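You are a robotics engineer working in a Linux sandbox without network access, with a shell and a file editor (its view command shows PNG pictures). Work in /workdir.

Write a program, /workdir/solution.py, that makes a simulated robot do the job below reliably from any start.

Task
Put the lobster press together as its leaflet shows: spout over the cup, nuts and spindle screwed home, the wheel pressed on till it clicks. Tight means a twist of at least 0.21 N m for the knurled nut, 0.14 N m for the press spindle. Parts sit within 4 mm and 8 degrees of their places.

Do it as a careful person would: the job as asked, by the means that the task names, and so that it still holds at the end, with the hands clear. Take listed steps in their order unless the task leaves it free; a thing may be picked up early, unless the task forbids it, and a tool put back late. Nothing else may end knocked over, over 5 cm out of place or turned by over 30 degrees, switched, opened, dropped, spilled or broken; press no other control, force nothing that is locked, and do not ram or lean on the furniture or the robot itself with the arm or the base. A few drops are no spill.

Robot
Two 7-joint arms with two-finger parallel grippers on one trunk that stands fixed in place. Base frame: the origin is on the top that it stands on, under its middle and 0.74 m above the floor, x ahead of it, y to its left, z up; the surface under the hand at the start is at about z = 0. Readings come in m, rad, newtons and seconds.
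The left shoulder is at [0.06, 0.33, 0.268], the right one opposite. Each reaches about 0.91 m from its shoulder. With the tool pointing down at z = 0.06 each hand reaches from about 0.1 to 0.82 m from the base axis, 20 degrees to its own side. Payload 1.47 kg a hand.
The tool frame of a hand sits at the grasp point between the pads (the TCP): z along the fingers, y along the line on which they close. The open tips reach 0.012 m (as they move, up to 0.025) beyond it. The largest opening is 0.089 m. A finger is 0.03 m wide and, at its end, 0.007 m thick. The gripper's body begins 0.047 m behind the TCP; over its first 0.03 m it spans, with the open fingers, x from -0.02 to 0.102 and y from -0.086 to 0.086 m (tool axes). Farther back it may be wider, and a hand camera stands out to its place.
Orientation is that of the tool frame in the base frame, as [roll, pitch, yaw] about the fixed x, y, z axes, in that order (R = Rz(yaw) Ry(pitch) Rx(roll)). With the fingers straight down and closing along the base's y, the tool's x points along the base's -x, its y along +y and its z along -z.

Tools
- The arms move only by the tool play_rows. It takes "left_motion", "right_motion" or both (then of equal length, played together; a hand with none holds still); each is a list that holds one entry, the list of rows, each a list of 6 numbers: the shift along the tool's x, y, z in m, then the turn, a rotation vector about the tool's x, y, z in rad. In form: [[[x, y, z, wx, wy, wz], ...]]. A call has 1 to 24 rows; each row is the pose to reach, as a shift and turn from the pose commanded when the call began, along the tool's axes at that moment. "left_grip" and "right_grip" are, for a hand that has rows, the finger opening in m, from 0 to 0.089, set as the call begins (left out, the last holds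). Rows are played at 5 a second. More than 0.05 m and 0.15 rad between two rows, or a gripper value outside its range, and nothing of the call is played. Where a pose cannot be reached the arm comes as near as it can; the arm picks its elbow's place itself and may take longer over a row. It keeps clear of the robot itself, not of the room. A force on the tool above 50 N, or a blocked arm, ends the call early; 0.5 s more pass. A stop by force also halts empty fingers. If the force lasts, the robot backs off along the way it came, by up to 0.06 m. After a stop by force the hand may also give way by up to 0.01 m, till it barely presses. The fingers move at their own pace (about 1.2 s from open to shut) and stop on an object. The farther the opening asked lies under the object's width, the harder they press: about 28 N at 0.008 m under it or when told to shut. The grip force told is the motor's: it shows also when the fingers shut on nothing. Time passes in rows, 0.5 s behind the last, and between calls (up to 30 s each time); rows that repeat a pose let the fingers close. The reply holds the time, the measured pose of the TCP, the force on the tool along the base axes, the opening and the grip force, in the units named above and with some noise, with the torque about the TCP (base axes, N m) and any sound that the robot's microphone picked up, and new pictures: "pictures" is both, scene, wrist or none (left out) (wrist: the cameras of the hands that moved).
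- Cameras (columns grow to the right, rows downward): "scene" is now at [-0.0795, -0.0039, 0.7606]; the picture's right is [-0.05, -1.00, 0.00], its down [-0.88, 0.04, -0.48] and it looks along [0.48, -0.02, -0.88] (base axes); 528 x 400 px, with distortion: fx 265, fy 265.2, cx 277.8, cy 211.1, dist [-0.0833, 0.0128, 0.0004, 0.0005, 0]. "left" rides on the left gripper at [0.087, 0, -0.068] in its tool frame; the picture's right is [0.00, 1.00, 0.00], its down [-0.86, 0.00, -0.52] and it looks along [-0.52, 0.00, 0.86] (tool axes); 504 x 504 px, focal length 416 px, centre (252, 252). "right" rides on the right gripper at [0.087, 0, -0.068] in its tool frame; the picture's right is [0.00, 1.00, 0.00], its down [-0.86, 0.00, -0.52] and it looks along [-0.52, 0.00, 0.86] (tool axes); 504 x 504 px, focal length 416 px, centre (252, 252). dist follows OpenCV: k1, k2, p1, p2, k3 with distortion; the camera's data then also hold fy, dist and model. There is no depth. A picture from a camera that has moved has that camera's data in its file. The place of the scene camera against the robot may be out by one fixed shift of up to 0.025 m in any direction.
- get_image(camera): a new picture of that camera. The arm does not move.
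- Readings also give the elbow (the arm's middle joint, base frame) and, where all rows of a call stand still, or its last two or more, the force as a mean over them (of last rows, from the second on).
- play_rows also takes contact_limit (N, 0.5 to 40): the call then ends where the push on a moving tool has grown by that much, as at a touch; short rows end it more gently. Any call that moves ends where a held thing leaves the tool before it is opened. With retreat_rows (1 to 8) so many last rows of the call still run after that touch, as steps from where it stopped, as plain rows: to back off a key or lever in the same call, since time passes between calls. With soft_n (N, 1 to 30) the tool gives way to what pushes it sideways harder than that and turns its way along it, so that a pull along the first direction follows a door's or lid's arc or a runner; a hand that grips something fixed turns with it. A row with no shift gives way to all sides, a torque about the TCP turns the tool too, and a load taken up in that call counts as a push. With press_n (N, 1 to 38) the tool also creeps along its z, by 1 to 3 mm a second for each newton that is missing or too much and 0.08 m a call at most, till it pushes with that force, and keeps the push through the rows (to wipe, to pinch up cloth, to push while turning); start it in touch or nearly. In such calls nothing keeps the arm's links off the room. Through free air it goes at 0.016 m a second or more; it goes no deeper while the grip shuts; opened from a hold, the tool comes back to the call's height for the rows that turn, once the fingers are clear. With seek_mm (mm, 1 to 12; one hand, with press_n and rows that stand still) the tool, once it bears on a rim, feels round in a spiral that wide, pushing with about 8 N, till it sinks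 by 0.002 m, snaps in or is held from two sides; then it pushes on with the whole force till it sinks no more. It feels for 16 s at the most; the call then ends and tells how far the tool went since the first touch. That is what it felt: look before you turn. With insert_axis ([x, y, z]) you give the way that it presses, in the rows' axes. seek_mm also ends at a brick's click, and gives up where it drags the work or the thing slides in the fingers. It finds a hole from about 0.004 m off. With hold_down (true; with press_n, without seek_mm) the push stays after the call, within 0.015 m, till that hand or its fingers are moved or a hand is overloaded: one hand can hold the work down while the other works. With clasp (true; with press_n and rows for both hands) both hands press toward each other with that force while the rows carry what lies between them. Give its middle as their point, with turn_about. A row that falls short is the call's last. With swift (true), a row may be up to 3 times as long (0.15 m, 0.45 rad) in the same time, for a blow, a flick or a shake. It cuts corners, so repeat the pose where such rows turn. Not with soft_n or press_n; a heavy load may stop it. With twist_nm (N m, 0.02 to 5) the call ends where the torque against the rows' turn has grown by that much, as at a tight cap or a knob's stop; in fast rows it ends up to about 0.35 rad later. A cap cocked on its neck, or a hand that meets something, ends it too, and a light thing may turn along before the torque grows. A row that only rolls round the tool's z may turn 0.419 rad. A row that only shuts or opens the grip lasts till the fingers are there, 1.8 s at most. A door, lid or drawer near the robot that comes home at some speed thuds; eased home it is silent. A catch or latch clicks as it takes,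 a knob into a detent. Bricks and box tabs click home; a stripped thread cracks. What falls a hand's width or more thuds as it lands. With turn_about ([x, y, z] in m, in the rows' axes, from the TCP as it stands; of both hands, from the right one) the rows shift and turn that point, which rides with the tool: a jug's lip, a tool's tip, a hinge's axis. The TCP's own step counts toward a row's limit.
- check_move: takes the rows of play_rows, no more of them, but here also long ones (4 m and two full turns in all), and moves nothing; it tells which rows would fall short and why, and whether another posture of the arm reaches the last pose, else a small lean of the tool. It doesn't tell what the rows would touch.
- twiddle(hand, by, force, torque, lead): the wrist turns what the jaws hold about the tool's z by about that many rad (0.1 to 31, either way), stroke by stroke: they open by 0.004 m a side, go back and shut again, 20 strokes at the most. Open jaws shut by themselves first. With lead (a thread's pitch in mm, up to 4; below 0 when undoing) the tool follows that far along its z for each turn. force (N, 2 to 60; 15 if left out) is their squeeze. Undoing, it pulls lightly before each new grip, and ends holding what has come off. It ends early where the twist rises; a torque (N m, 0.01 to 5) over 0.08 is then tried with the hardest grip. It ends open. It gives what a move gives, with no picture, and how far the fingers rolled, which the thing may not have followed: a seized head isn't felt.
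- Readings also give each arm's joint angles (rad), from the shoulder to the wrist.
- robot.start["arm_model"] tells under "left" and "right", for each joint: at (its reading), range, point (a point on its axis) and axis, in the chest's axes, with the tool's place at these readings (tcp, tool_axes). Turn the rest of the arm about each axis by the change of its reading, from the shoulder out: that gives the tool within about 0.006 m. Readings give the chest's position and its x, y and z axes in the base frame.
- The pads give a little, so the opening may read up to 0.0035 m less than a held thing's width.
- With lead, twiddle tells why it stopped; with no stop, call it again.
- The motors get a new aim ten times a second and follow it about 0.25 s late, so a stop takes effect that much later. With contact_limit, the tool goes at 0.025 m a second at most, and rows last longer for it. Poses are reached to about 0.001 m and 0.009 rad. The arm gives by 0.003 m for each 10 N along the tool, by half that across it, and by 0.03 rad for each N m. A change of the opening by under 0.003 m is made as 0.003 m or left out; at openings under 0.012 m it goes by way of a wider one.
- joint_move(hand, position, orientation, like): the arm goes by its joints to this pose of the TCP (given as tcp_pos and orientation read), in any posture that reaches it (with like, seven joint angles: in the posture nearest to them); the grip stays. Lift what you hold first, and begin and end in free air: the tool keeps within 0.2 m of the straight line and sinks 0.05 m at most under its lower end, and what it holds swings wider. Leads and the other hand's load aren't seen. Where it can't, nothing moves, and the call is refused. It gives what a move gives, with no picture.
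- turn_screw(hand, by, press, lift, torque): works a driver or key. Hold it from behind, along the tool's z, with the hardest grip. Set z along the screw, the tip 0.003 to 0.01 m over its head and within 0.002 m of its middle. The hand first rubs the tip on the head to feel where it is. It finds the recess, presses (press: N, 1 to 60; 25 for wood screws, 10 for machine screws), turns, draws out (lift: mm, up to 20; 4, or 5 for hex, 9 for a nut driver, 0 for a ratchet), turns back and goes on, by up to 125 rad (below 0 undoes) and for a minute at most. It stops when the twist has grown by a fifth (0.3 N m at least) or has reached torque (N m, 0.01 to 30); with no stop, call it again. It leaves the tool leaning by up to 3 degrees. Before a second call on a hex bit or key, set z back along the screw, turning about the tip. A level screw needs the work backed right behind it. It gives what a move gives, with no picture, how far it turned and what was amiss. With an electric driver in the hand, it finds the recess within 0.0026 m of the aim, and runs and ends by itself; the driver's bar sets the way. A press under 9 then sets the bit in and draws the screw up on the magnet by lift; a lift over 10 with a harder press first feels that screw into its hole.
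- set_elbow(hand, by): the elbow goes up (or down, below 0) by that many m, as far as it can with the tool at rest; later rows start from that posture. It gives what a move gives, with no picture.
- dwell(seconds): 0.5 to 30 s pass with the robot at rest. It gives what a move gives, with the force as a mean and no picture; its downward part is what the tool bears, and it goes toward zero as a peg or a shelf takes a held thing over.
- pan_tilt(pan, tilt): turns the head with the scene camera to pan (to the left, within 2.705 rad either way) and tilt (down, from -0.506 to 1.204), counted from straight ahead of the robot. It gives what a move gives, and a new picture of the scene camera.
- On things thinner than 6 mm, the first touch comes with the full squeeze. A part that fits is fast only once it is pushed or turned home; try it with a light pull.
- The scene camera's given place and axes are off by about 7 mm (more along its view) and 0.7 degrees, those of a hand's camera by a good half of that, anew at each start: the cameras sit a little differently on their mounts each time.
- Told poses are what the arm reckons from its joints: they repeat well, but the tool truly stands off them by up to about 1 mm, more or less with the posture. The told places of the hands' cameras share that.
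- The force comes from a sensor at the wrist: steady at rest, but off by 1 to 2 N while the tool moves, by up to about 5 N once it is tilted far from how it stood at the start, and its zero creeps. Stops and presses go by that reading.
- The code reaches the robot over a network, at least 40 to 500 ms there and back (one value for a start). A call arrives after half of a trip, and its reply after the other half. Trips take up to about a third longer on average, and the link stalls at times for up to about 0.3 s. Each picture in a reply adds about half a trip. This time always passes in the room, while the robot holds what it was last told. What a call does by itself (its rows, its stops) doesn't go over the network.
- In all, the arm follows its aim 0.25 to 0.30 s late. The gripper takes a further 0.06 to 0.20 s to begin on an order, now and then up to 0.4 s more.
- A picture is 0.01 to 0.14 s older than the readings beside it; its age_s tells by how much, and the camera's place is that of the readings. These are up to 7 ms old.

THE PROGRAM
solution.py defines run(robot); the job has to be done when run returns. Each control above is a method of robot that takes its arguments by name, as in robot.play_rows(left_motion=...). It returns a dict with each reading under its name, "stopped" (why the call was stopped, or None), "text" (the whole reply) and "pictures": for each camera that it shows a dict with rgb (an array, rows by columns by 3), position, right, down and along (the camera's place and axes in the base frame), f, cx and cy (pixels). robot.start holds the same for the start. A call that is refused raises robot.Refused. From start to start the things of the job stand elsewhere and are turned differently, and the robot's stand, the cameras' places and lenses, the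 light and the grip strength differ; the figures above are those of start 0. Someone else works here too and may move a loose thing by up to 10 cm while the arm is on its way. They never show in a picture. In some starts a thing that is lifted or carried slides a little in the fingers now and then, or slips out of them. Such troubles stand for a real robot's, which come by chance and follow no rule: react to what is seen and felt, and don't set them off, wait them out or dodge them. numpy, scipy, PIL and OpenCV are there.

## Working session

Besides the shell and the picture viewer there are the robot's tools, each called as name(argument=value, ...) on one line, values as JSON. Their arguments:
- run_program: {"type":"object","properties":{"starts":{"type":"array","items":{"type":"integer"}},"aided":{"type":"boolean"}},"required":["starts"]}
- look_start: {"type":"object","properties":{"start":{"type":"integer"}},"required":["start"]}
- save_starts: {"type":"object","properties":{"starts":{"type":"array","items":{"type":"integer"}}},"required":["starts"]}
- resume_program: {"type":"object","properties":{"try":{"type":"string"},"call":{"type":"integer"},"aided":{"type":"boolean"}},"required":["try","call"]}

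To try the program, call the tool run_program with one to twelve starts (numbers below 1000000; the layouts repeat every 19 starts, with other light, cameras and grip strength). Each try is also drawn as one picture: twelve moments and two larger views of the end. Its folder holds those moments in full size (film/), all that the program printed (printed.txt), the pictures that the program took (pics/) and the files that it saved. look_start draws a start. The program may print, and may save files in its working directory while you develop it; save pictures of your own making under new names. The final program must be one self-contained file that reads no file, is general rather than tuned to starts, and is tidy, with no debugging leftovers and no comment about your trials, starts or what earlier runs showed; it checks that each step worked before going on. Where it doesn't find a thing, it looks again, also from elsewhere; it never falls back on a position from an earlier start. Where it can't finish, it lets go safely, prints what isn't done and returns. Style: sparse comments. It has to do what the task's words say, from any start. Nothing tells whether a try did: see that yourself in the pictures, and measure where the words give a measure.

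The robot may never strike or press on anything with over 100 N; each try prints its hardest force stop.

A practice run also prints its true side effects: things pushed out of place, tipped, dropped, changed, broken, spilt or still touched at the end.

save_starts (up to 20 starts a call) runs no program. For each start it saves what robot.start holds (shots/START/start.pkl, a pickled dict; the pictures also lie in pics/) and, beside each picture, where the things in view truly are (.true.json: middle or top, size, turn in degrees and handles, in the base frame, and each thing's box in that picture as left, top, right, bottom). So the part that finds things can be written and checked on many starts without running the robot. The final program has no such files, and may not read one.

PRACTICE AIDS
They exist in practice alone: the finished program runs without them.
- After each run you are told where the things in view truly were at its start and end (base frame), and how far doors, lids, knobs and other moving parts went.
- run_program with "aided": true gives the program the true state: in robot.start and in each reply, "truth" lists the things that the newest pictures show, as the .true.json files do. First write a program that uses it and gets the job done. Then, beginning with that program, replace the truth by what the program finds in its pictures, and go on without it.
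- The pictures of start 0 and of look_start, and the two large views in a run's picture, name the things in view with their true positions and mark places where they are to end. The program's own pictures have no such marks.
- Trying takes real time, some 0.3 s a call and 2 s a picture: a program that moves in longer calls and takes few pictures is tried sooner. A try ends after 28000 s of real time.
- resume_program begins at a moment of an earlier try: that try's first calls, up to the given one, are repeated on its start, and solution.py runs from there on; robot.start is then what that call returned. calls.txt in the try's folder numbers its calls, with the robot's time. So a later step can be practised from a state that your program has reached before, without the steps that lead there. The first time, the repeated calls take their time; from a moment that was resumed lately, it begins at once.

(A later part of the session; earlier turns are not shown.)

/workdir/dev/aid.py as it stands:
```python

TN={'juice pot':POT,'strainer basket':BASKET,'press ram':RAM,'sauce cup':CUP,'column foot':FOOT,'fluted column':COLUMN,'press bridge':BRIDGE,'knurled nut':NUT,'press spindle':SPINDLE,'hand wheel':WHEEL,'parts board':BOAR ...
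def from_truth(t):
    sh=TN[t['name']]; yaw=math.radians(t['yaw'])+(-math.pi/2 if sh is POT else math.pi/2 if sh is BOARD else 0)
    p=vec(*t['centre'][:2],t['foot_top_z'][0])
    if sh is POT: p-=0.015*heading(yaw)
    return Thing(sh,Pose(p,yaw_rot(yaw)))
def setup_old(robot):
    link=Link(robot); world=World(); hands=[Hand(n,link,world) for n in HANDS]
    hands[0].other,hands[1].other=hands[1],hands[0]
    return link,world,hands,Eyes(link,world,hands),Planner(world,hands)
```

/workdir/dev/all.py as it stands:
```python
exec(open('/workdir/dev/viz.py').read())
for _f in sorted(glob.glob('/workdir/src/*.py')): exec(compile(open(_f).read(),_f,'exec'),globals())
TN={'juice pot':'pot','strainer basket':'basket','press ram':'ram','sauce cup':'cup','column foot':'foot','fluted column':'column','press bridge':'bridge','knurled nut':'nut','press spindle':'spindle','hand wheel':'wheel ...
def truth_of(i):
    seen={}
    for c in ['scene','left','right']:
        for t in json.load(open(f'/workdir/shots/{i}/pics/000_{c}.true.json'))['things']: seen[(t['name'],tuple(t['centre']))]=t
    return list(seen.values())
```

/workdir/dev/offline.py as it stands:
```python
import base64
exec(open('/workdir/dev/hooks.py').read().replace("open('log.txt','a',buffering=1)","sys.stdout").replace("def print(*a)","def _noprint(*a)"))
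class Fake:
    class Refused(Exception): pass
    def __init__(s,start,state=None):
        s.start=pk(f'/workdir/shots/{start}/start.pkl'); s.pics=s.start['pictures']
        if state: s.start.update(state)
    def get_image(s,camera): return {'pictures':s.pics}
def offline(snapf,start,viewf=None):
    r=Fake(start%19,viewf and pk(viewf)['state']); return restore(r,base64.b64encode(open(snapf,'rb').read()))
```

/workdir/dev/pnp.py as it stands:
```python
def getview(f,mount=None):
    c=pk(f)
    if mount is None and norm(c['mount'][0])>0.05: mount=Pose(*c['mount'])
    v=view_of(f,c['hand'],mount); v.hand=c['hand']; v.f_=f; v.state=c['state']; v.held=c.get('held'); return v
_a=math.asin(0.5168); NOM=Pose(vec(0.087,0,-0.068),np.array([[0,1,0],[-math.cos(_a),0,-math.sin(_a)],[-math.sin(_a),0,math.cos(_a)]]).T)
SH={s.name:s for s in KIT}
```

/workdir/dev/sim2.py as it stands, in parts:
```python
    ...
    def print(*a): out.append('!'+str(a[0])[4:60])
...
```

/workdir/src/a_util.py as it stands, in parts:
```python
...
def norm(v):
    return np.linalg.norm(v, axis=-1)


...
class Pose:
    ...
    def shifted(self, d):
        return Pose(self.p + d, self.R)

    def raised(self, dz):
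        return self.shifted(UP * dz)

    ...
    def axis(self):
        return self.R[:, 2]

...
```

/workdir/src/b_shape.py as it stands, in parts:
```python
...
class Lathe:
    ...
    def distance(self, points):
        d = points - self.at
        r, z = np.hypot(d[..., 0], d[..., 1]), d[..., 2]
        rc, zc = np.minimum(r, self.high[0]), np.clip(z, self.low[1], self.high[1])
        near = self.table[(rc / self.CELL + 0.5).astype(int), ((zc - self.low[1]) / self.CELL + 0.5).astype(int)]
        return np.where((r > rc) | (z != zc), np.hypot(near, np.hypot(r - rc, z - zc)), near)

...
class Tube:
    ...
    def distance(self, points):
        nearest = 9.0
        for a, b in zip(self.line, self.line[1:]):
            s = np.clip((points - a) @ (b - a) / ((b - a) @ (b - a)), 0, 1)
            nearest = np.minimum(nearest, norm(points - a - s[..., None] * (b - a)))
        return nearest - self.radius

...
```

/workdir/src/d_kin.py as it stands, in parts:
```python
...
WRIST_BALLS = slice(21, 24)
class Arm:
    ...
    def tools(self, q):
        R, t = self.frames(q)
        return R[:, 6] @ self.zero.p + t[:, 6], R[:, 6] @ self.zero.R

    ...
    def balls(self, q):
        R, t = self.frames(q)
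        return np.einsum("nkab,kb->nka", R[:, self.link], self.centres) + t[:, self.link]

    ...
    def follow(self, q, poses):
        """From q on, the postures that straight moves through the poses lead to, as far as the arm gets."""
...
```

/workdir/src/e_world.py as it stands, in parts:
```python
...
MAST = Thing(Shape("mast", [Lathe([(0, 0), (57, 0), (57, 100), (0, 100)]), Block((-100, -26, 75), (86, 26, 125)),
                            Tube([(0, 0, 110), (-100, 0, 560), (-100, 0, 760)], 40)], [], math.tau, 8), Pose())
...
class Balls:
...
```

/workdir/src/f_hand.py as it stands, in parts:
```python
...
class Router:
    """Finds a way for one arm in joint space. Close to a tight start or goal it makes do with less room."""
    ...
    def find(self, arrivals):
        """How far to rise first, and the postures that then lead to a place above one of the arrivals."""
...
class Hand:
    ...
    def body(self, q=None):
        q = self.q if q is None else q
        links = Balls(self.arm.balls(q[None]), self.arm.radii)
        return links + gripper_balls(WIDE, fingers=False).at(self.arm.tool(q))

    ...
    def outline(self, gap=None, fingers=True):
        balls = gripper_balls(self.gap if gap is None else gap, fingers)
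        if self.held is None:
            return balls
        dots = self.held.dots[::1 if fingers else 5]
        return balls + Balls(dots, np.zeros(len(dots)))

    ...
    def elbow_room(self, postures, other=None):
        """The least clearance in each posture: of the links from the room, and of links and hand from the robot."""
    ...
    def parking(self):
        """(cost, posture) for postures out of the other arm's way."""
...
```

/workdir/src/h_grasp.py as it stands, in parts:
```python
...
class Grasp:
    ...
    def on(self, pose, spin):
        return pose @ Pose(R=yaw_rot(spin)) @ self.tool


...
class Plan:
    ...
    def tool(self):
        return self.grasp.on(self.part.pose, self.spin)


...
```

```bash
cd /workdir && grep -c "out of reach" runs/02[1-8]_*/log.txt | grep -v ":0"; grep -h "out of reach" runs/02[1-8]_*/log.txt | sed 's/.*(row [0-9]*: //; s/; short.*//' | sort | uniq -c; grep -c REFUSED runs/02[78]_*/log.txt | grep -v ":0"; cat > tmp/t39.py <<'E'
exec(open('dev/data.py').read())
def info(job,h,q):
    q=q[None]; centres,radii=h.arm.balls(q),h.arm.radii
    hand=h.outline(0.06,fingers=False).on(*h.arm.tools(q)); end=Balls(centres[:,WRIST_BALLS],radii[WRIST_BALLS])+hand
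    own=(norm(end.centres[:,:,None]-centres[:,None,:13])-radii[:13]-end.radii[:,None])[0]; i,j=np.unravel_index(own.argmin(),own.shape)
    limb=Balls(centres[:,9:],radii[9:])+hand; fore=(norm(centres[0,17:21,None]-centres[0,None,:9])-radii[:9]-radii[17:21,None]); a,b=np.unravel_index(fore.argmin(),fore.shape)
    print(q[0].round(2),'own',own.min().round(3),i,j,'fore',fore.min().round(3),a+17,b,'mast',(MAST.distance(limb.centres[0])-limb.radii).min().round(3),'other',(h.other.body().distance(limb.centres)-limb.radii).min().round(3),'room',h.elbow_room(q).round(3))
job,more=offline('runs/028_start69/s165.pkl',69,'runs/028_start69/v035.pkl'); h=job.hands[1]; print(h.pose.p)
pose=h.pose
for q in h.arm.follow(h.q,[pose.raised(-0.02*i) for i in range(1,10)]): info(job,h,q)
print(pk('runs/028_start69/v034.pkl')['state']['right_joint angles'])
job,more=offline('runs/028_start71/s345.pkl',71,'runs/028_start71/v064.pkl'); h=job.hands[1]; pose=h.pose; print(pose.p,pose.axis)
pose=pose.shifted(0.04*pose.axis)
for q in h.arm.follow(h.q,[pose.raised(0.01*i) for i in range(0,6)]): info(job,h,q)
E
python tmp/t39.py
```

```text
runs/021_start12/log.txt:2
runs/021_start16/log.txt:12
runs/021_start8/log.txt:3
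runs/021_start9/log.txt:1
runs/023_start12/log.txt:9
runs/023_start9/log.txt:1
runs/024_start12/log.txt:1
runs/024_start8/log.txt:1
runs/028_start63/log.txt:1
runs/028_start65/log.txt:1
runs/028_start66/log.txt:1
runs/028_start69/log.txt:1
runs/028_start71/log.txt:47
      1 !! Giving up: it is out of reach. # 0
      1 !! The foot: it is out of reach. # 148
      1 !! The foot: it is out of reach. # 161
      1 !! The foot: it is out of reach. # 167
      1 !! The foot: it is out of reach. # 186
      1 !! The foot: it is out of reach. # 229
      1 !! The foot: it is out of reach. # 248
      1 !! The foot: it is out of reach. # 269
      1 !! The foot: it is out of reach. # 294
      1 !! The foot: it is out of reach. # 313
      1 !! The foot: it is out of reach. # 332
      3 the arm is stretched
     17 the arm would meet the other arm
     50 the arm would meet the robot's body
runs/027_start18/log.txt:1
runs/027_start53/log.txt:2
runs/027_start56/log.txt:1
runs/028_start63/log.txt:2
runs/028_start65/log.txt:1
runs/028_start71/log.txt:1
runs/028_start73/log.txt:1
[ 0.2791 -0.0852  0.2292]
[ 0.4  -1.06  0.5   2.97  0.8   0.68  2.56] own 0.07 0 5 fore 0.041 17 7 mast 0.185 other 0.277 room [0.04]
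[ 0.43 -1.02  0.53  3.    0.86  0.6   2.54] own 0.058 0 5 fore 0.034 17 7 mast 0.17 other 0.277 room [0.04]
[ 0.47 -0.95  0.56  3.04  0.92  0.5   2.51] own 0.048 0 5 fore 0.027 17 7 mast 0.156 other 0.278 room [0.03]
[ 0.51 -0.86  0.58  3.06  1.    0.38  2.46] own 0.041 0 5 fore 0.023 17 7 mast 0.143 other 0.28 room [0.023]
[ 0.58 -0.73  0.57  3.07  1.11  0.24  2.38] own 0.039 0 5 fore 0.017 19 4 mast 0.132 other 0.284 room [0.021]
[ 0.72 -0.55  0.48  3.05  1.29  0.06  2.21] own 0.05 0 5 fore 0.017 20 4 mast 0.123 other 0.288 room [0.032]
[ 1.43 -0.4  -0.24  3.07  1.15 -0.29  2.24] own 0.063 0 3 fore 0.018 20 3 mast 0.117 other 0.294 room [0.04]
[0.208, -0.037, -0.372, 2.59, 0.211, 1.159, 0.227]
[ 0.1907 -0.3734  0.0541] [-0.84032938 -0.00998984 -0.54198407]
[ 1.28  0.82 -1.28  2.57  0.46  1.49  2.45] own 0.082 27 2 fore 0.119 17 8 mast 0.154 other 0.278 room [0.028]
[ 1.3   0.82 -1.22  2.67  0.53  1.39  2.43] own 0.05 27 2 fore 0.105 17 8 mast 0.15 other 0.273 room [0.028]
[ 1.33  0.81 -1.27  2.68  0.5   1.42  2.43] own 0.05 27 2 fore 0.104 17 8 mast 0.147 other 0.273 room [0.028]
[ 1.37  0.79 -1.33  2.68  0.48  1.44  2.44] own 0.05 27 2 fore 0.103 17 8 mast 0.143 other 0.273 room [0.028]
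[ 1.41  0.78 -1.38  2.69  0.45  1.47  2.44] own 0.051 27 2 fore 0.102 17 8 mast 0.139 other 0.273 room [0.028]
[ 1.45  0.78 -1.43  2.69  0.43  1.5   2.45] own 0.052 27 2 fore 0.102 17 8 mast 0.134 other 0.273 room [0.028]
[ 1.49  0.77 -1.49  2.69  0.4   1.52  2.45] own 0.055 13 1 fore 0.102 17 8 mast 0.13 other 0.272 room [0.028]
```

```bash
cd /workdir && ls runs/028_start71/film runs/028_start69/film; python - <<'E'
import cv2,glob,numpy as np
a=[cv2.imread(sorted(glob.glob(f'/workdir/runs/028_start{s}/film/*'))[k]) for s,k in((71,-1),(71,-2),(69,-1),(69,-2))]
a=[cv2.resize(x,(640,int(640*x.shape[0]/x.shape[1]))) for x in a]; h=max(x.shape[0] for x in a); a=[cv2.copyMakeBorder(x,0,h-x.shape[0],0,0,0) for x in a]
cv2.imwrite('/workdir/tmp/a.png',np.vstack([np.hstack(a[:2]),np.hstack(a[2:])]))
E
```

```text
runs/028_start69/film:
00_0s.png
01_13s.png
02_30s.png
03_77s.png
04_103s.png
05_123s.png
06_148s.png
07_184s.png
08_218s.png
09_273s.png
10_326s.png
11_370s.png

runs/028_start71/film:
00_0s.png
01_20s.png
02_91s.png
03_128s.png
04_165s.png
05_209s.png
06_296s.png
07_374s.png
08_465s.png
09_586s.png
10_900s.png
11_1033s.png
```

View /workdir/tmp/a.png

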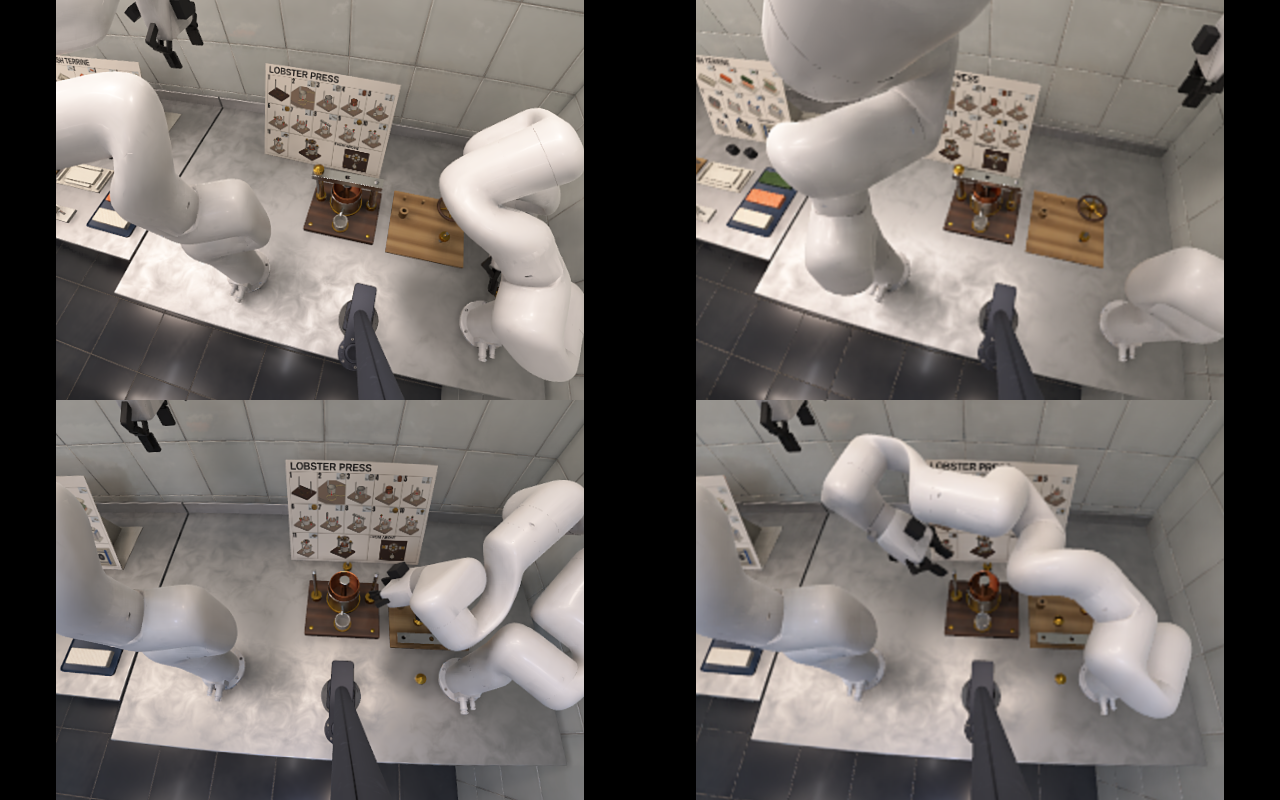

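```bash
cd /workdir && cat > tmp/t39.py <<'E'
exec(open('dev/data.py').read())
import time
job,more=offline('runs/028_start69/s191.pkl',69,'runs/028_start69/v036.pkl'); h=job.hands[1]; print(h.arm.limits.round(2))
arr=list(itertools.islice(h.parking(),2))
m0=Router.margins
for tilt in (True,False):
    Router.margins=m0 if tilt else (lambda s,p:m0(s,p)*[1,1,1,1,0])
    for k in range(5):
        job.link.sounds.append(''); t=time.process_time()
        try: r=Router(h,0.0).find(arr); print(tilt,r[0],len(r[1]),round(time.process_time()-t,1),[round(h.arm.tool(q).axis[2],2) for q in r[1]])
        except Setback as e: print(tilt,e,round(time.process_time()-t,1))
E
python tmp/t39.py; grep -B3 -A3 "out of reach" runs/028_start6[356]/log.txt runs/024_start{8,12}/log.txt -h | cut -c1-200
```

```text
[[-3.05  3.05]
 [-2.02  2.06]
 [-3.05  3.05]
 [-0.05  3.16]
 [-3.05  3.05]
 [-1.66  3.11]
 [-3.05  3.05]]
True there is no clear way for the arm 1.8
True 0.26 4 1.8 [np.float64(-0.71), np.float64(-0.7), np.float64(-0.71), np.float64(-1.0)]
True there is no clear way for the arm 1.6
True there is no clear way for the arm 1.6
True 0.26 4 1.5 [np.float64(-0.68), np.float64(-0.68), np.float64(-0.76), np.float64(-1.0)]
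False 0.26 3 0.4 [np.float64(-0.49), np.float64(-0.99), np.float64(-1.0)]
False 0.26 2 0.3 [np.float64(0.27), np.float64(-1.0)]
False 0.26 2 0.3 [np.float64(-0.13), np.float64(-1.0)]
False 0.14 3 0.4 [np.float64(-0.47), np.float64(-0.86), np.float64(-1.0)]
False 0.22 2 0.3 [np.float64(0.41), np.float64(-1.0)]
   inhand [-0.1311, -0.0107, 0.532] [-0.2439, -0.1069, 0.1687] 0.756 46.392 33
   inhand [-0.5262, 0.0189, 0.9406] [-1.3, -1.7, 0.9] 0.78 49.954 33
   TRUE-before [-0.4005, 0.1952, 0.2824] TRUE-est [-0.2694, 0.2059, -0.2496] tilt true 0 est 0.1
!! The foot: it is out of reach. # 161
  REFUSED 162 joint_move joint_move was refused (it found no way there; nothing moved)
  swing 164 None [-0.0564, 0.0002, 0.0561, -0.0037, 0.0155, 0.0144, -0.0105]
  swing 164 None [-0.0564, 0.0002, 0.0561, -0.0037, 0.0155, 0.0144, -0.0105]
--
  call 317 play_rows t 570.0 stopped in row 4 (right hand): it sank and bears again, or is held from two sides; the commanded pose is now the measured one None
    freed # 317 t 570.0 [-0.6, -2.1, -0.1] [-9.0, -2.0, -0.0] F [0.5, 0.2, -2.5] gap 30.0 ['the right tool went since the first touch: [-0.0001, -0.0015, -0.0181]', 'stopped in row 4 (right hand): it 
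    slid # 318 t 571.2 [-0.6, -2.2, -0.0] [-7.0, -2.0, -1.0] F [0.4, 0.2, -2.9] gap 30.0 ['stopped in row 2']
  call 320 right hand out of reach, approached as far as the arm can: row 4 (row 4: the arm is stretched; short by 0.017 m and 0.0 rad)
   inspect [-0.7, -2.1, 0.5] 0.002 0.776 0.682 57
== nut right cost 0.426 lean 0.0 True # 321
   confirm [0.0186, -0.2102, 0.1981] 0.836 [0.8358] 0.0 1.0 58
--
  call 413 play_rows t 1059.0 stopped in row 4 (right hand): it sank and bears again, or is held from two sides; the commanded pose is now the measured one None
    sought # 413 t 1059.0 [0.4, -3.2, 2.4] [-16.0, 2.0, -4.0] F [-0.3, 0.8, 1.1] gap 27.5 ['the right tool went since the first touch: [0.0007, -0.003, -0.018]', 'stopped in row 4 (right hand): it san
    slid # 414 t 1060.3 [0.4, -3.2, 2.4] [-14.0, 2.0, -3.0] F [0.0, 0.8, 0.8] gap 27.5 ['stopped in row 4']
  call 416 right hand out of reach, approached as far as the arm can: row 3 (row 3: the arm is stretched; short by 0.008 m and 0.0 rad)
   inspect [0.6, 0.0, 1.5] 0.002 0.546 0.44 71
  swing 418 None [-0.0993, 0.0043, 0.1478, -0.0048, -0.0419, 0.0039, 0.0217]
   inspect [0.2, -0.4, 1.6] 0.002 0.704 0.702 72
--
   TRUE-before [0.4775, -0.477, -0.2066] TRUE-est [1.8, -0.5, -1.1] tilt true 1 est 0.2
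    entered # 292 t 635.4 [-0.5, -0.2, 20.1] [3.0, -2.0, 2.0] F [-0.5, -0.7, -0.2] gap 29.9 []
    slid # 294 t 639.2 [-0.6, -0.6, -1.1] [-1.0, -1.0, 1.0] F [-0.3, 0.0, 0.1] gap 29.9 ['stopped in row 5']
  call 296 right hand out of reach, approached as far as the arm can: row 4 (row 4: the arm is stretched; short by 0.009 m and 0.0 rad)
   inspect [-0.1874, -0.0536, 0.7311] 0.005 0.708 0.695 53
== nut right cost 0.455 lean 0.0 True # 297
   confirm [0.6985, -0.9204, -0.1229] 0.78 [0.7799] 0.0 1.0 54
--
   inhand [0.4856, -0.0214, -0.2927] [-1.1, -1.5, 0.7] 0.731 41.885 32
   TRUE-before [0.2253, 0.2877, -0.9324] TRUE-est [-0.0243, 0.3006, -0.8917] tilt true 0 est 0.4
    entered # 175 t 361.9 [-0.5, -0.3, 138.0] [2.0, 0.0, -8.0] F [-0.3, -0.3, -1.1] gap 32.0 []
  call 176 right hand out of reach, approached as far as the arm can: row 16 (row 16: the arm would meet the robot's body; short by 0.004 m and 0.0 rad)
    slid # 178 t 372.4 [-0.6, -0.1, -1.1] [2.0, -5.0, -7.0] F [0.8, 2.8, 2.1] gap 32.0 ['stopped in row 5']
   inspect [-0.8014, -0.9979, -0.2738] 0.004 0.739 0.948 33
== column right cost 0.321 lean 0.0 True # 181
```

```bash
cd /workdir && wc -l src/*.py && cat src/a_util.py src/b_shape.py src/b_tparts.py
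```

```text
   107 src/a_util.py
   238 src/b_shape.py
    78 src/b_tparts.py
   240 src/c_vision.py
    98 src/d_kin.py
    90 src/e_world.py
   344 src/f_hand.py
   177 src/f_spot.py
   269 src/g_eyes.py
   202 src/h_grasp.py
   379 src/j_job.py
  2222 total
"""Assembles the lobster press with two arms, guided by the hand cameras and by touch."""
import copy
import itertools
import math
from contextlib import contextmanager, suppress
from functools import cache, cached_property

import cv2
import numpy as np
from scipy.spatial.distance import cdist
from scipy.spatial.transform import Rotation

HANDS = ("left", "right")
UP = np.array([0.0, 0.0, 1.0])
DOWN = np.diag([-1.0, 1.0, -1.0])
MM = 0.001


def vec(*values):
    return np.array(values, float)


def norm(v):
    return np.linalg.norm(v, axis=-1)


def unit(v):
    return v / np.maximum(norm(v)[..., None], 1e-12)


def rot(w):
    return Rotation.from_rotvec(w).as_matrix()


def rotvec(R):
    return Rotation.from_matrix(R).as_rotvec()


def yaw_rot(a):
    return rot(UP * a)


def heading(a):
    return vec(math.cos(a), math.sin(a), 0.0)


def wrap(a):
    return (a + math.pi) % math.tau - math.pi


def angle(a, b):
    return math.atan2(norm(np.cross(a, b)), a @ b)


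def swing(a, b):
    """The smallest rotation that takes direction a to direction b."""
    axis = np.cross(a, b)
    if norm(axis) < 1e-9:
        axis = np.cross(a, [0.6, 0.8, 0.0] if abs(a[2]) > 0.5 else UP)
    return rot(unit(axis) * angle(a, b))


class Pose:
    def __init__(self, p=(0, 0, 0), R=np.eye(3)):
        self.p, self.R = np.array(p, float), np.array(R, float)

    def __matmul__(self, other):
        return Pose(self.p + self.R @ other.p, self.R @ other.R)

    def __call__(self, points):
        return np.asarray(points) @ self.R.T + self.p

    def local(self, points):
        return (np.asarray(points) - self.p) @ self.R

    def inv(self):
        return Pose(-self.p @ self.R, self.R.T)

    def shifted(self, d):
        return Pose(self.p + d, self.R)

    def raised(self, dz):
        return self.shifted(UP * dz)

    def turned(self, R, about=None):
        about = self.p if about is None else about
        return Pose(about + R @ (self.p - about), R @ self.R)

    def toward(self, other, s):
        return Pose(self.p + s * (other.p - self.p), rot(s * rotvec(other.R @ self.R.T)) @ self.R)

    def gap_to(self, other):
        return norm(other.p - self.p), norm(rotvec(other.R @ self.R.T))

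    @property
    def axis(self):
        return self.R[:, 2]

    @property
    def yaw(self):
        return math.atan2(self.R[1, 0], self.R[0, 0])


def tool_down(yaw, lean=0.0):
    """Fingers down with the camera facing along yaw; lean swings the tips toward that heading."""
    return yaw_rot(yaw) @ rot([0, -lean, 0]) @ DOWN


# ---------------------------------------------------------------- shapes (given in mm)

def spaced(points, step):
    """Evenly spread points on a polyline, and its direction at each."""
    points = np.asarray(points, float)
    along = np.r_[0, np.cumsum(norm(np.diff(points, axis=0)))]
    count = max(2, round(along[-1] / step))
    s = (np.arange(count) + 0.5) * along[-1] / count
    piece = np.searchsorted(along, s) - 1
    direction = unit(points[piece + 1] - points[piece])
    return points[piece] + direction * (s - along[piece])[:, None], direction


def hoop(radius, z, x=0.0, y=0.0):
    a = np.linspace(0, math.tau, 121)
    return np.c_[x + radius * np.cos(a), y + radius * np.sin(a), np.full_like(a, z)]


class Lathe:
    """A body of revolution, from its outline as (radius, height), counterclockwise."""
    CELL = 0.25 * MM

    def __init__(self, outline, at=(0, 0, 0), stuff="steel", hole=False):
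        self.outline, self.at = np.array(outline, float) * MM, np.array(at, float) * MM
        self.stuff, self.hole = stuff, hole
        self.low = vec(0, self.outline[:, 1].min() - 4 * MM)
        self.high = self.outline.max(0) + 4 * MM

    @cached_property
    def table(self):
        grid = np.stack(np.meshgrid(*(np.arange(a, b + self.CELL, self.CELL)
                                      for a, b in zip(self.low, self.high)), indexing="ij"), -1)
        nearest, inside = np.full(grid.shape[:2], 9.0), np.zeros(grid.shape[:2], bool)
        for a, b in zip(self.outline, np.roll(self.outline, -1, 0)):
            if a[0] or b[0]:
                s = np.clip((grid - a) @ (b - a) / ((b - a) @ (b - a)), 0, 1)
                nearest = np.minimum(nearest, norm(grid - a - s[..., None] * (b - a)))
            if a[1] != b[1]:
                s = (grid[..., 1] + 1e-7 - a[1]) / (b[1] - a[1])
                inside ^= (s >= 0) & (s < 1) & (grid[..., 0] < a[0] + s * (b[0] - a[0]))
        return np.where(inside, -nearest, nearest)

    def distance(self, points):
        d = points - self.at
        r, z = np.hypot(d[..., 0], d[..., 1]), d[..., 2]
        rc, zc = np.minimum(r, self.high[0]), np.clip(z, self.low[1], self.high[1])
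        near = self.table[(rc / self.CELL + 0.5).astype(int), ((zc - self.low[1]) / self.CELL + 0.5).astype(int)]
        return np.where((r > rc) | (z != zc), np.hypot(near, np.hypot(r - rc, z - zc)), near)

    def flanks(self):
        for a, b in zip(self.outline, np.roll(self.outline, -1, 0)):
            if a[0] or b[0]:
                yield a, b

    def contour(self, eye, step):
        eye = eye - self.at
        reach, bearing = math.hypot(eye[0], eye[1]), math.atan2(eye[1], eye[0])
        for a, b in self.flanks():
            dr, dz = b - a
            if dz < step * 0.8 or reach < 1e-6 or self.hole:
                continue
            c = (a[0] + dr * (eye[2] - a[1]) / dz) / reach
            if abs(c) < 0.97:
                for sign in (-1, 1):
                    out = heading(bearing + sign * math.acos(c))
                    yield spaced([self.at + out * r + UP * z for r, z in (a, b)], step)

    def skin(self, step):
        for a, b in self.flanks():
            for r, z in np.linspace(a, b, 2 + int(norm(b - a) / step))[:-1]:
                yield spaced(hoop(max(r, 1e-4), z), step)[0] + self.at


class Tube:
    hole = False

    def __init__(self, line, radius, stuff="steel"):
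        self.line, self.radius, self.stuff = np.array(line, float) * MM, radius * MM, stuff

    def distance(self, points):
        nearest = 9.0
        for a, b in zip(self.line, self.line[1:]):
            s = np.clip((points - a) @ (b - a) / ((b - a) @ (b - a)), 0, 1)
            nearest = np.minimum(nearest, norm(points - a - s[..., None] * (b - a)))
        return nearest - self.radius

    def contour(self, eye, step):
        middle, along = spaced(self.line, step)
        aside = unit(np.cross(along, eye - middle)) * self.radius
        return (middle + aside, along), (middle - aside, along)

    def skin(self, step):
        middle, along = spaced(self.line, step)
        aside = unit(np.cross(along, UP + 0.01))
        return [middle + self.radius * d for d in (aside, -aside, np.cross(aside, along), np.cross(along, aside))]


class Torus(Tube):
    def __init__(self, major, z, radius, stuff):
        super().__init__(hoop(major, z), radius, stuff)
        self.major, self.z = major * MM, z * MM

    def distance(self, points):
        return np.hypot(norm(points[..., :2]) - self.major, points[..., 2] - self.z) - self.radius


class Block:
    hole = False

    def __init__(self, low, high, stuff="steel", frame=Pose(), rounding=0.0):
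        self.low, self.high = np.array(low, float) * MM, np.array(high, float) * MM
        self.stuff, self.frame, self.rounding = stuff, frame, rounding * MM

    def distance(self, points):
        d = np.abs(self.frame.local(points) - (self.low + self.high) / 2) - (self.high - self.low) / 2 + self.rounding
        return norm(np.maximum(d, 0)) + np.minimum(d.max(-1), 0) - self.rounding

    def corners(self):
        return self.frame([np.where([i & 1, i & 2, i & 4], self.high - self.rounding, self.low + self.rounding)
                           for i in range(8)])

    def lines(self):
        c = self.corners() / MM
        return [c[[i, i | bit]] for i in range(8) for bit in (1, 2, 4) if not i & bit]

    def contour(self, eye, step):
        for line in self.lines() if self.rounding else ():
            for points, along in Tube(line, self.rounding / MM).contour(eye, step):
                if self.distance(points[len(points) // 2]) > -1e-6:
                    yield points, along

    def skin(self, step):
        grid = np.stack(np.meshgrid(*(np.linspace(a, b, 2 + int((b - a) / step))
                                      for a, b in zip(self.low, self.high))), -1).reshape(-1, 3)
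        return [self.frame(grid[(np.isclose(grid, self.low) | np.isclose(grid, self.high)).any(1)])]


class Shape:
    """Solids with the sharp edges that show on them. Turning it by `period` about z changes nothing;
    tipped about x by any of `tips` (degrees) it also lies still. `telltale` picks the edges that must show."""

    def __init__(self, name, solids, lines, period=0.0, step=2.0, tips=(), telltale=None):
        self.name, self.solids, self.period, self.step = name, solids, period, step * MM
        self.tips, self.telltale = tips, telltale
        self.lines = [np.array(line, float) * MM for line in lines]
        self.creases = [spaced(line, self.step) for line in self.lines]
        self.skins = [np.vstack(list(s.skin(2.5 * self.step))) for s in solids if not s.hole]
        self.skin = np.vstack(self.skins)
        thin = slice(None, None, max(1, len(self.skin) // 160))
        self.dots = self.skin[thin]
        self.stuffs = np.repeat([s.stuff for s in solids if not s.hole], [len(s) for s in self.skins])[thin]
        self.middle = (self.skin.min(0) + self.skin.max(0)) / 2
        if period < 4:
            self.middle[:2] = 0
        self.size = norm(self.skin - self.middle).max()
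        self.sketches = {}

    def distance(self, points):
        d = np.min([s.distance(points) for s in self.solids if not s.hole], 0)
        for s in self.solids:
            if s.hole:
                d = np.maximum(d, -s.distance(points))
        return d

    def resting(self, tip, yaw):
        """The pose in which it lies on a level top, its middle over the origin."""
        R = yaw_rot(yaw) @ rot([math.radians(tip), 0, 0])
        return Pose(-R @ self.middle * [1, 1, 0] - UP * (self.skin @ R[2]).min(), R)

    def rests(self, tips, fineness):
        """Resting poses, turned in steps that move no point by more than `fineness`."""
        poses = []
        for tip in tips:
            period = self.period if tip % 180 == 0 or self.period == math.pi else math.tau
            count = max(1, math.ceil(period * self.size / fineness))
            poses += [self.resting(tip, period * i / count) for i in range(count)]
        return poses

    def hides(self, points, eye):
        """Which points this shape covers, seen from the eye (all in its own frame)."""
        way = unit(eye - points)
        near = np.einsum("ij,ij->i", self.middle - points, way)
        half = np.sqrt(np.maximum(self.size ** 2 - norm(self.middle - points) ** 2 + near ** 2, 0))
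        first, last = np.maximum(near - half, 0), np.minimum(near + half, norm(eye - points))
        hidden = np.zeros(len(points), bool)
        open_ = np.flatnonzero(last > first)
        t = first[open_] + 0.8 * MM
        for _ in range(30):
            if not len(open_):
                break
            d = self.distance(points[open_] + t[:, None] * way[open_])
            hidden[open_[d < -0.3 * MM]] = True
            t = t + np.maximum(d, 1.5 * MM)
            keep = (d >= -0.3 * MM) & (t < last[open_])
            open_, t = open_[keep], t[keep]
        return hidden

    def edges(self, eye):
        """Visible edge points and their directions, in the shape's own frame."""
        pieces = self.creases + [piece for s in self.solids for piece in s.contour(eye, self.step)]
        points, along = (np.vstack(x) for x in zip(*pieces))
        seen = ~self.hides(points, eye)
        return points[seen], along[seen]

    def sketch(self, eye):
        """A few of the edges seen from about this direction."""
        key = tuple(np.round(7 * unit(eye - self.middle)).astype(int))
        if key not in self.sketches:
            points, along = self.edges(self.middle + max(0.4, 3.5 * self.size) * unit(vec(*key) + 0.01))
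            some = np.linspace(0, len(points) - 1, min(len(points), 72)).astype(int)
            self.sketches[key] = points[some], along[some]
        return self.sketches[key]


class Thing:
    def __init__(self, shape, pose, score=0.0):
        self.shape, self.pose, self.score = shape, pose, score
        self.close_views = []

    @property
    def middle(self):
        return self.pose(self.shape.middle)

    @property
    def dots(self):
        return self.pose(self.shape.dots)

    @property
    def tilt(self):
        return angle(self.pose.axis, UP)

    def distance(self, points):
        return self.shape.distance(self.pose.local(points))

    def hides(self, points, eye):
        return self.shape.hides(self.pose.local(points), self.pose.local(eye))



# ---------------------------------------------------------------- the press (sizes in mm)

def rings(*pairs, x=0.0, y=0.0):
    return [hoop(r, z, x, y) for r, z in pairs]


def vessel(name, foot, rim, height, stuff, step):
    inner, floor = rim - 2.45, (foot - 2.35, 3.8)
    body = Lathe([(0, 0), (foot - 1.6, 0), (foot, 1.6), (rim, height), (inner, height), floor, (0, floor[1])], stuff=stuff)
    return Shape(name, [body], rings((rim, height), (inner, height), (foot, 1.6), floor), 0.0, step, (89, 180))


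def make_base():
    solids, lines = [Block((-117.5, -107.5, 0), (61.5, 107.5, 19.9), "dark", rounding=3.6)], []
    for inner, outer, x in ((47.15, 51, 0), (21.4, 25.2, -82)):
        solids.append(Lathe([(inner, 20), (outer, 20), (outer, 25.35), (inner, 25.35)], (x, 0, 0), "brass"))
        lines += rings((inner, 25.35), (outer, 25.35), x=x)
    for side in (-1, 1):
        solids.append(Lathe([(0, 20), (4.75, 20), (4.75, 166.8), (3.8, 167.8), (0, 167.8)], (0, 80 * side, 0)))
        lines += rings((4, 167.8), y=80 * side) + rings((5.6, 20.3), x=-98, y=88 * side)
    return Shape("base", solids, lines, math.tau, 3)


def make_board():
    plate = Block((-109.5, -114.5, 0), (109.5, 114.5, 8), "wood")
    holder = Lathe([(6.5, 8), (12.5, 8), (12.5, 37), (6.5, 37)], (22, 80, 0), "wood")
    pegs = [Lathe([(0, 8), (4.5, 8), (4.5, 24), (0, 24)], (80, y, 0), "wood") for y in (20, 80)]
    return Shape("board", [plate, holder, *pegs], plate.lines() + rings((6.5, 37), (12.5, 37), x=22, y=80), math.tau, 4)


def make_leaflet():
    sheet = Block((0, -210, 0), (1, 210, 297), "paper", Pose(R=rot([0, 0.468, 0])))
    flap = Block((0, -210, 0), (193, 210, 1), "paper")
    return Shape("leaflet", [sheet, flap], [sheet.lines()[i] for i in (1, 2, 6, 9)], math.tau, 8)


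def make_bridge():
    bar = Block((-97.6, -14.7, 0), (97.6, 14.7, 17.7))
    holes = (-80, 5.85), (0, 6.75), (80, 5.85)
    bores = [Lathe([(0, -2), (r, -2), (r, 20), (0, 20)], (x, 0, 0), hole=True) for x, r in holes]
    lines = bar.lines() + [line for x, r in holes for line in rings((r, 17.7), (r, 0), x=x)]
    return Shape("bridge", [bar, *bores], lines, math.pi, 2.5, (90,), lambda points: np.abs(points[:, 1]) < 0.014)


def make_wheel():
    hub = Lathe([(0, 0), (11.9, 0), (11.9, 22), (6, 27), (0, 27)], stuff="brass")
    spokes = [Tube([heading(a) * r + UP * 8.8 for r in (12, 39.5)], 2.5, "brass") for a in np.arange(6) * math.pi / 3]
    rim = Torus(43.9, 8.8, 4.7, "dark")
    return Shape("wheel", [rim, hub, *spokes], rings((11.9, 22), (11.9, 0)), math.pi / 3, 2.5, (160,))


BASE, BOARD, LEAFLET, BRIDGE, WHEEL = make_base(), make_board(), make_leaflet(), make_bridge(), make_wheel()
CUP = vessel("cup", 20.05, 21.3, 30.8, "steel", 2)
POT_BODY = vessel("pot", 45.85, 45.85, 65.7, "steel", 3)
SPOUT = Shape("spout", [Tube([(47, 0, 42.3), (63, 0, 47), (74.1, 0, 43)], 4.3)],
              [Pose((74.1, 0, 43), rot([0, 1.92, 0]))(hoop(4.3, 0))], math.tau)
POT = Shape("pot", POT_BODY.solids + SPOUT.solids, [line / MM for line in POT_BODY.lines + SPOUT.lines],
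            math.tau, 3, POT_BODY.tips)
BASKET = vessel("basket", 41, 41, 81.8, "copper", 3)
RAM = Shape("ram", [Lathe([(0, 0), (35.3, 0), (36.3, 1), (36.3, 6), (8.9, 10), (8.9, 79), (14, 79), (14, 95.7),
                           (12.5, 97.2), (0, 97.2)])],
            rings((36.3, 0.7), (36.3, 6), (14, 79), (12.5, 97.2)), step=2.5, tips=(104, 180))
FOOT = Shape("foot", [Lathe([(6.5, 0), (15, 0), (15.8, 1), (15.8, 17), (15, 18), (6.6, 18), (5.6, 17), (5.6, 1)],
                            stuff="brass")],
             rings((15, 18), (6.6, 18), (15.8, 17), (15.8, 1), (15, 0), (6.6, 0)), step=1.5, tips=(90,))
COLUMN = Shape("column", [Lathe([(6.6, 0), (11.5, 0), (11.5, 6), (10.5, 7), (10.5, 93), (11.5, 94), (11.5, 99.8),
                                 (6.6, 99.8), (5.5, 98.6), (5.5, 1.2)])],
               rings((11.5, 0), (11.5, 99.8), (6.6, 0), (6.6, 99.8), (5.5, 98.6), (5.5, 1.2)), tips=(90,))
NUT = Shape("nut", [Lathe([(5.2, 0), (11.2, 0), (14.4, 2.9), (14.4, 16), (9.5, 20), (5, 24), (0, 25), (0, 14), (5.2, 14)],
                          stuff="brass")], rings((14.4, 2.9), (14.4, 16), (5.2, 0)), step=1.5, tips=(90, 140),
            telltale=lambda points: (norm(points[:, :2]) < 0.006) & (points[:, 2] < 0.001))
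SPINDLE = Shape("spindle", [Lathe([(0, 0), (4.2, 0), (5.9, 3), (5.9, 28.2), (0, 28.2)]),
                            Lathe([(0, 28.2), (13.7, 28.2), (13.7, 42.4), (0, 42.4)], stuff="brass"),
                            Lathe([(0, 42.4), (4.85, 42.4), (4.85, 56.7), (3.7, 57.7), (0, 57.7)])],
                rings((4.2, 0), (13.7, 28.2), (13.7, 42.4), (3.7, 57.7)), step=1.5, tips=(74, 90, 122, 180))
KIT = {BASKET: 1, WHEEL: 1, POT: 1, BRIDGE: 1, RAM: 1, COLUMN: 2, SPINDLE: 1, FOOT: 2, NUT: 2, CUP: 1}
```

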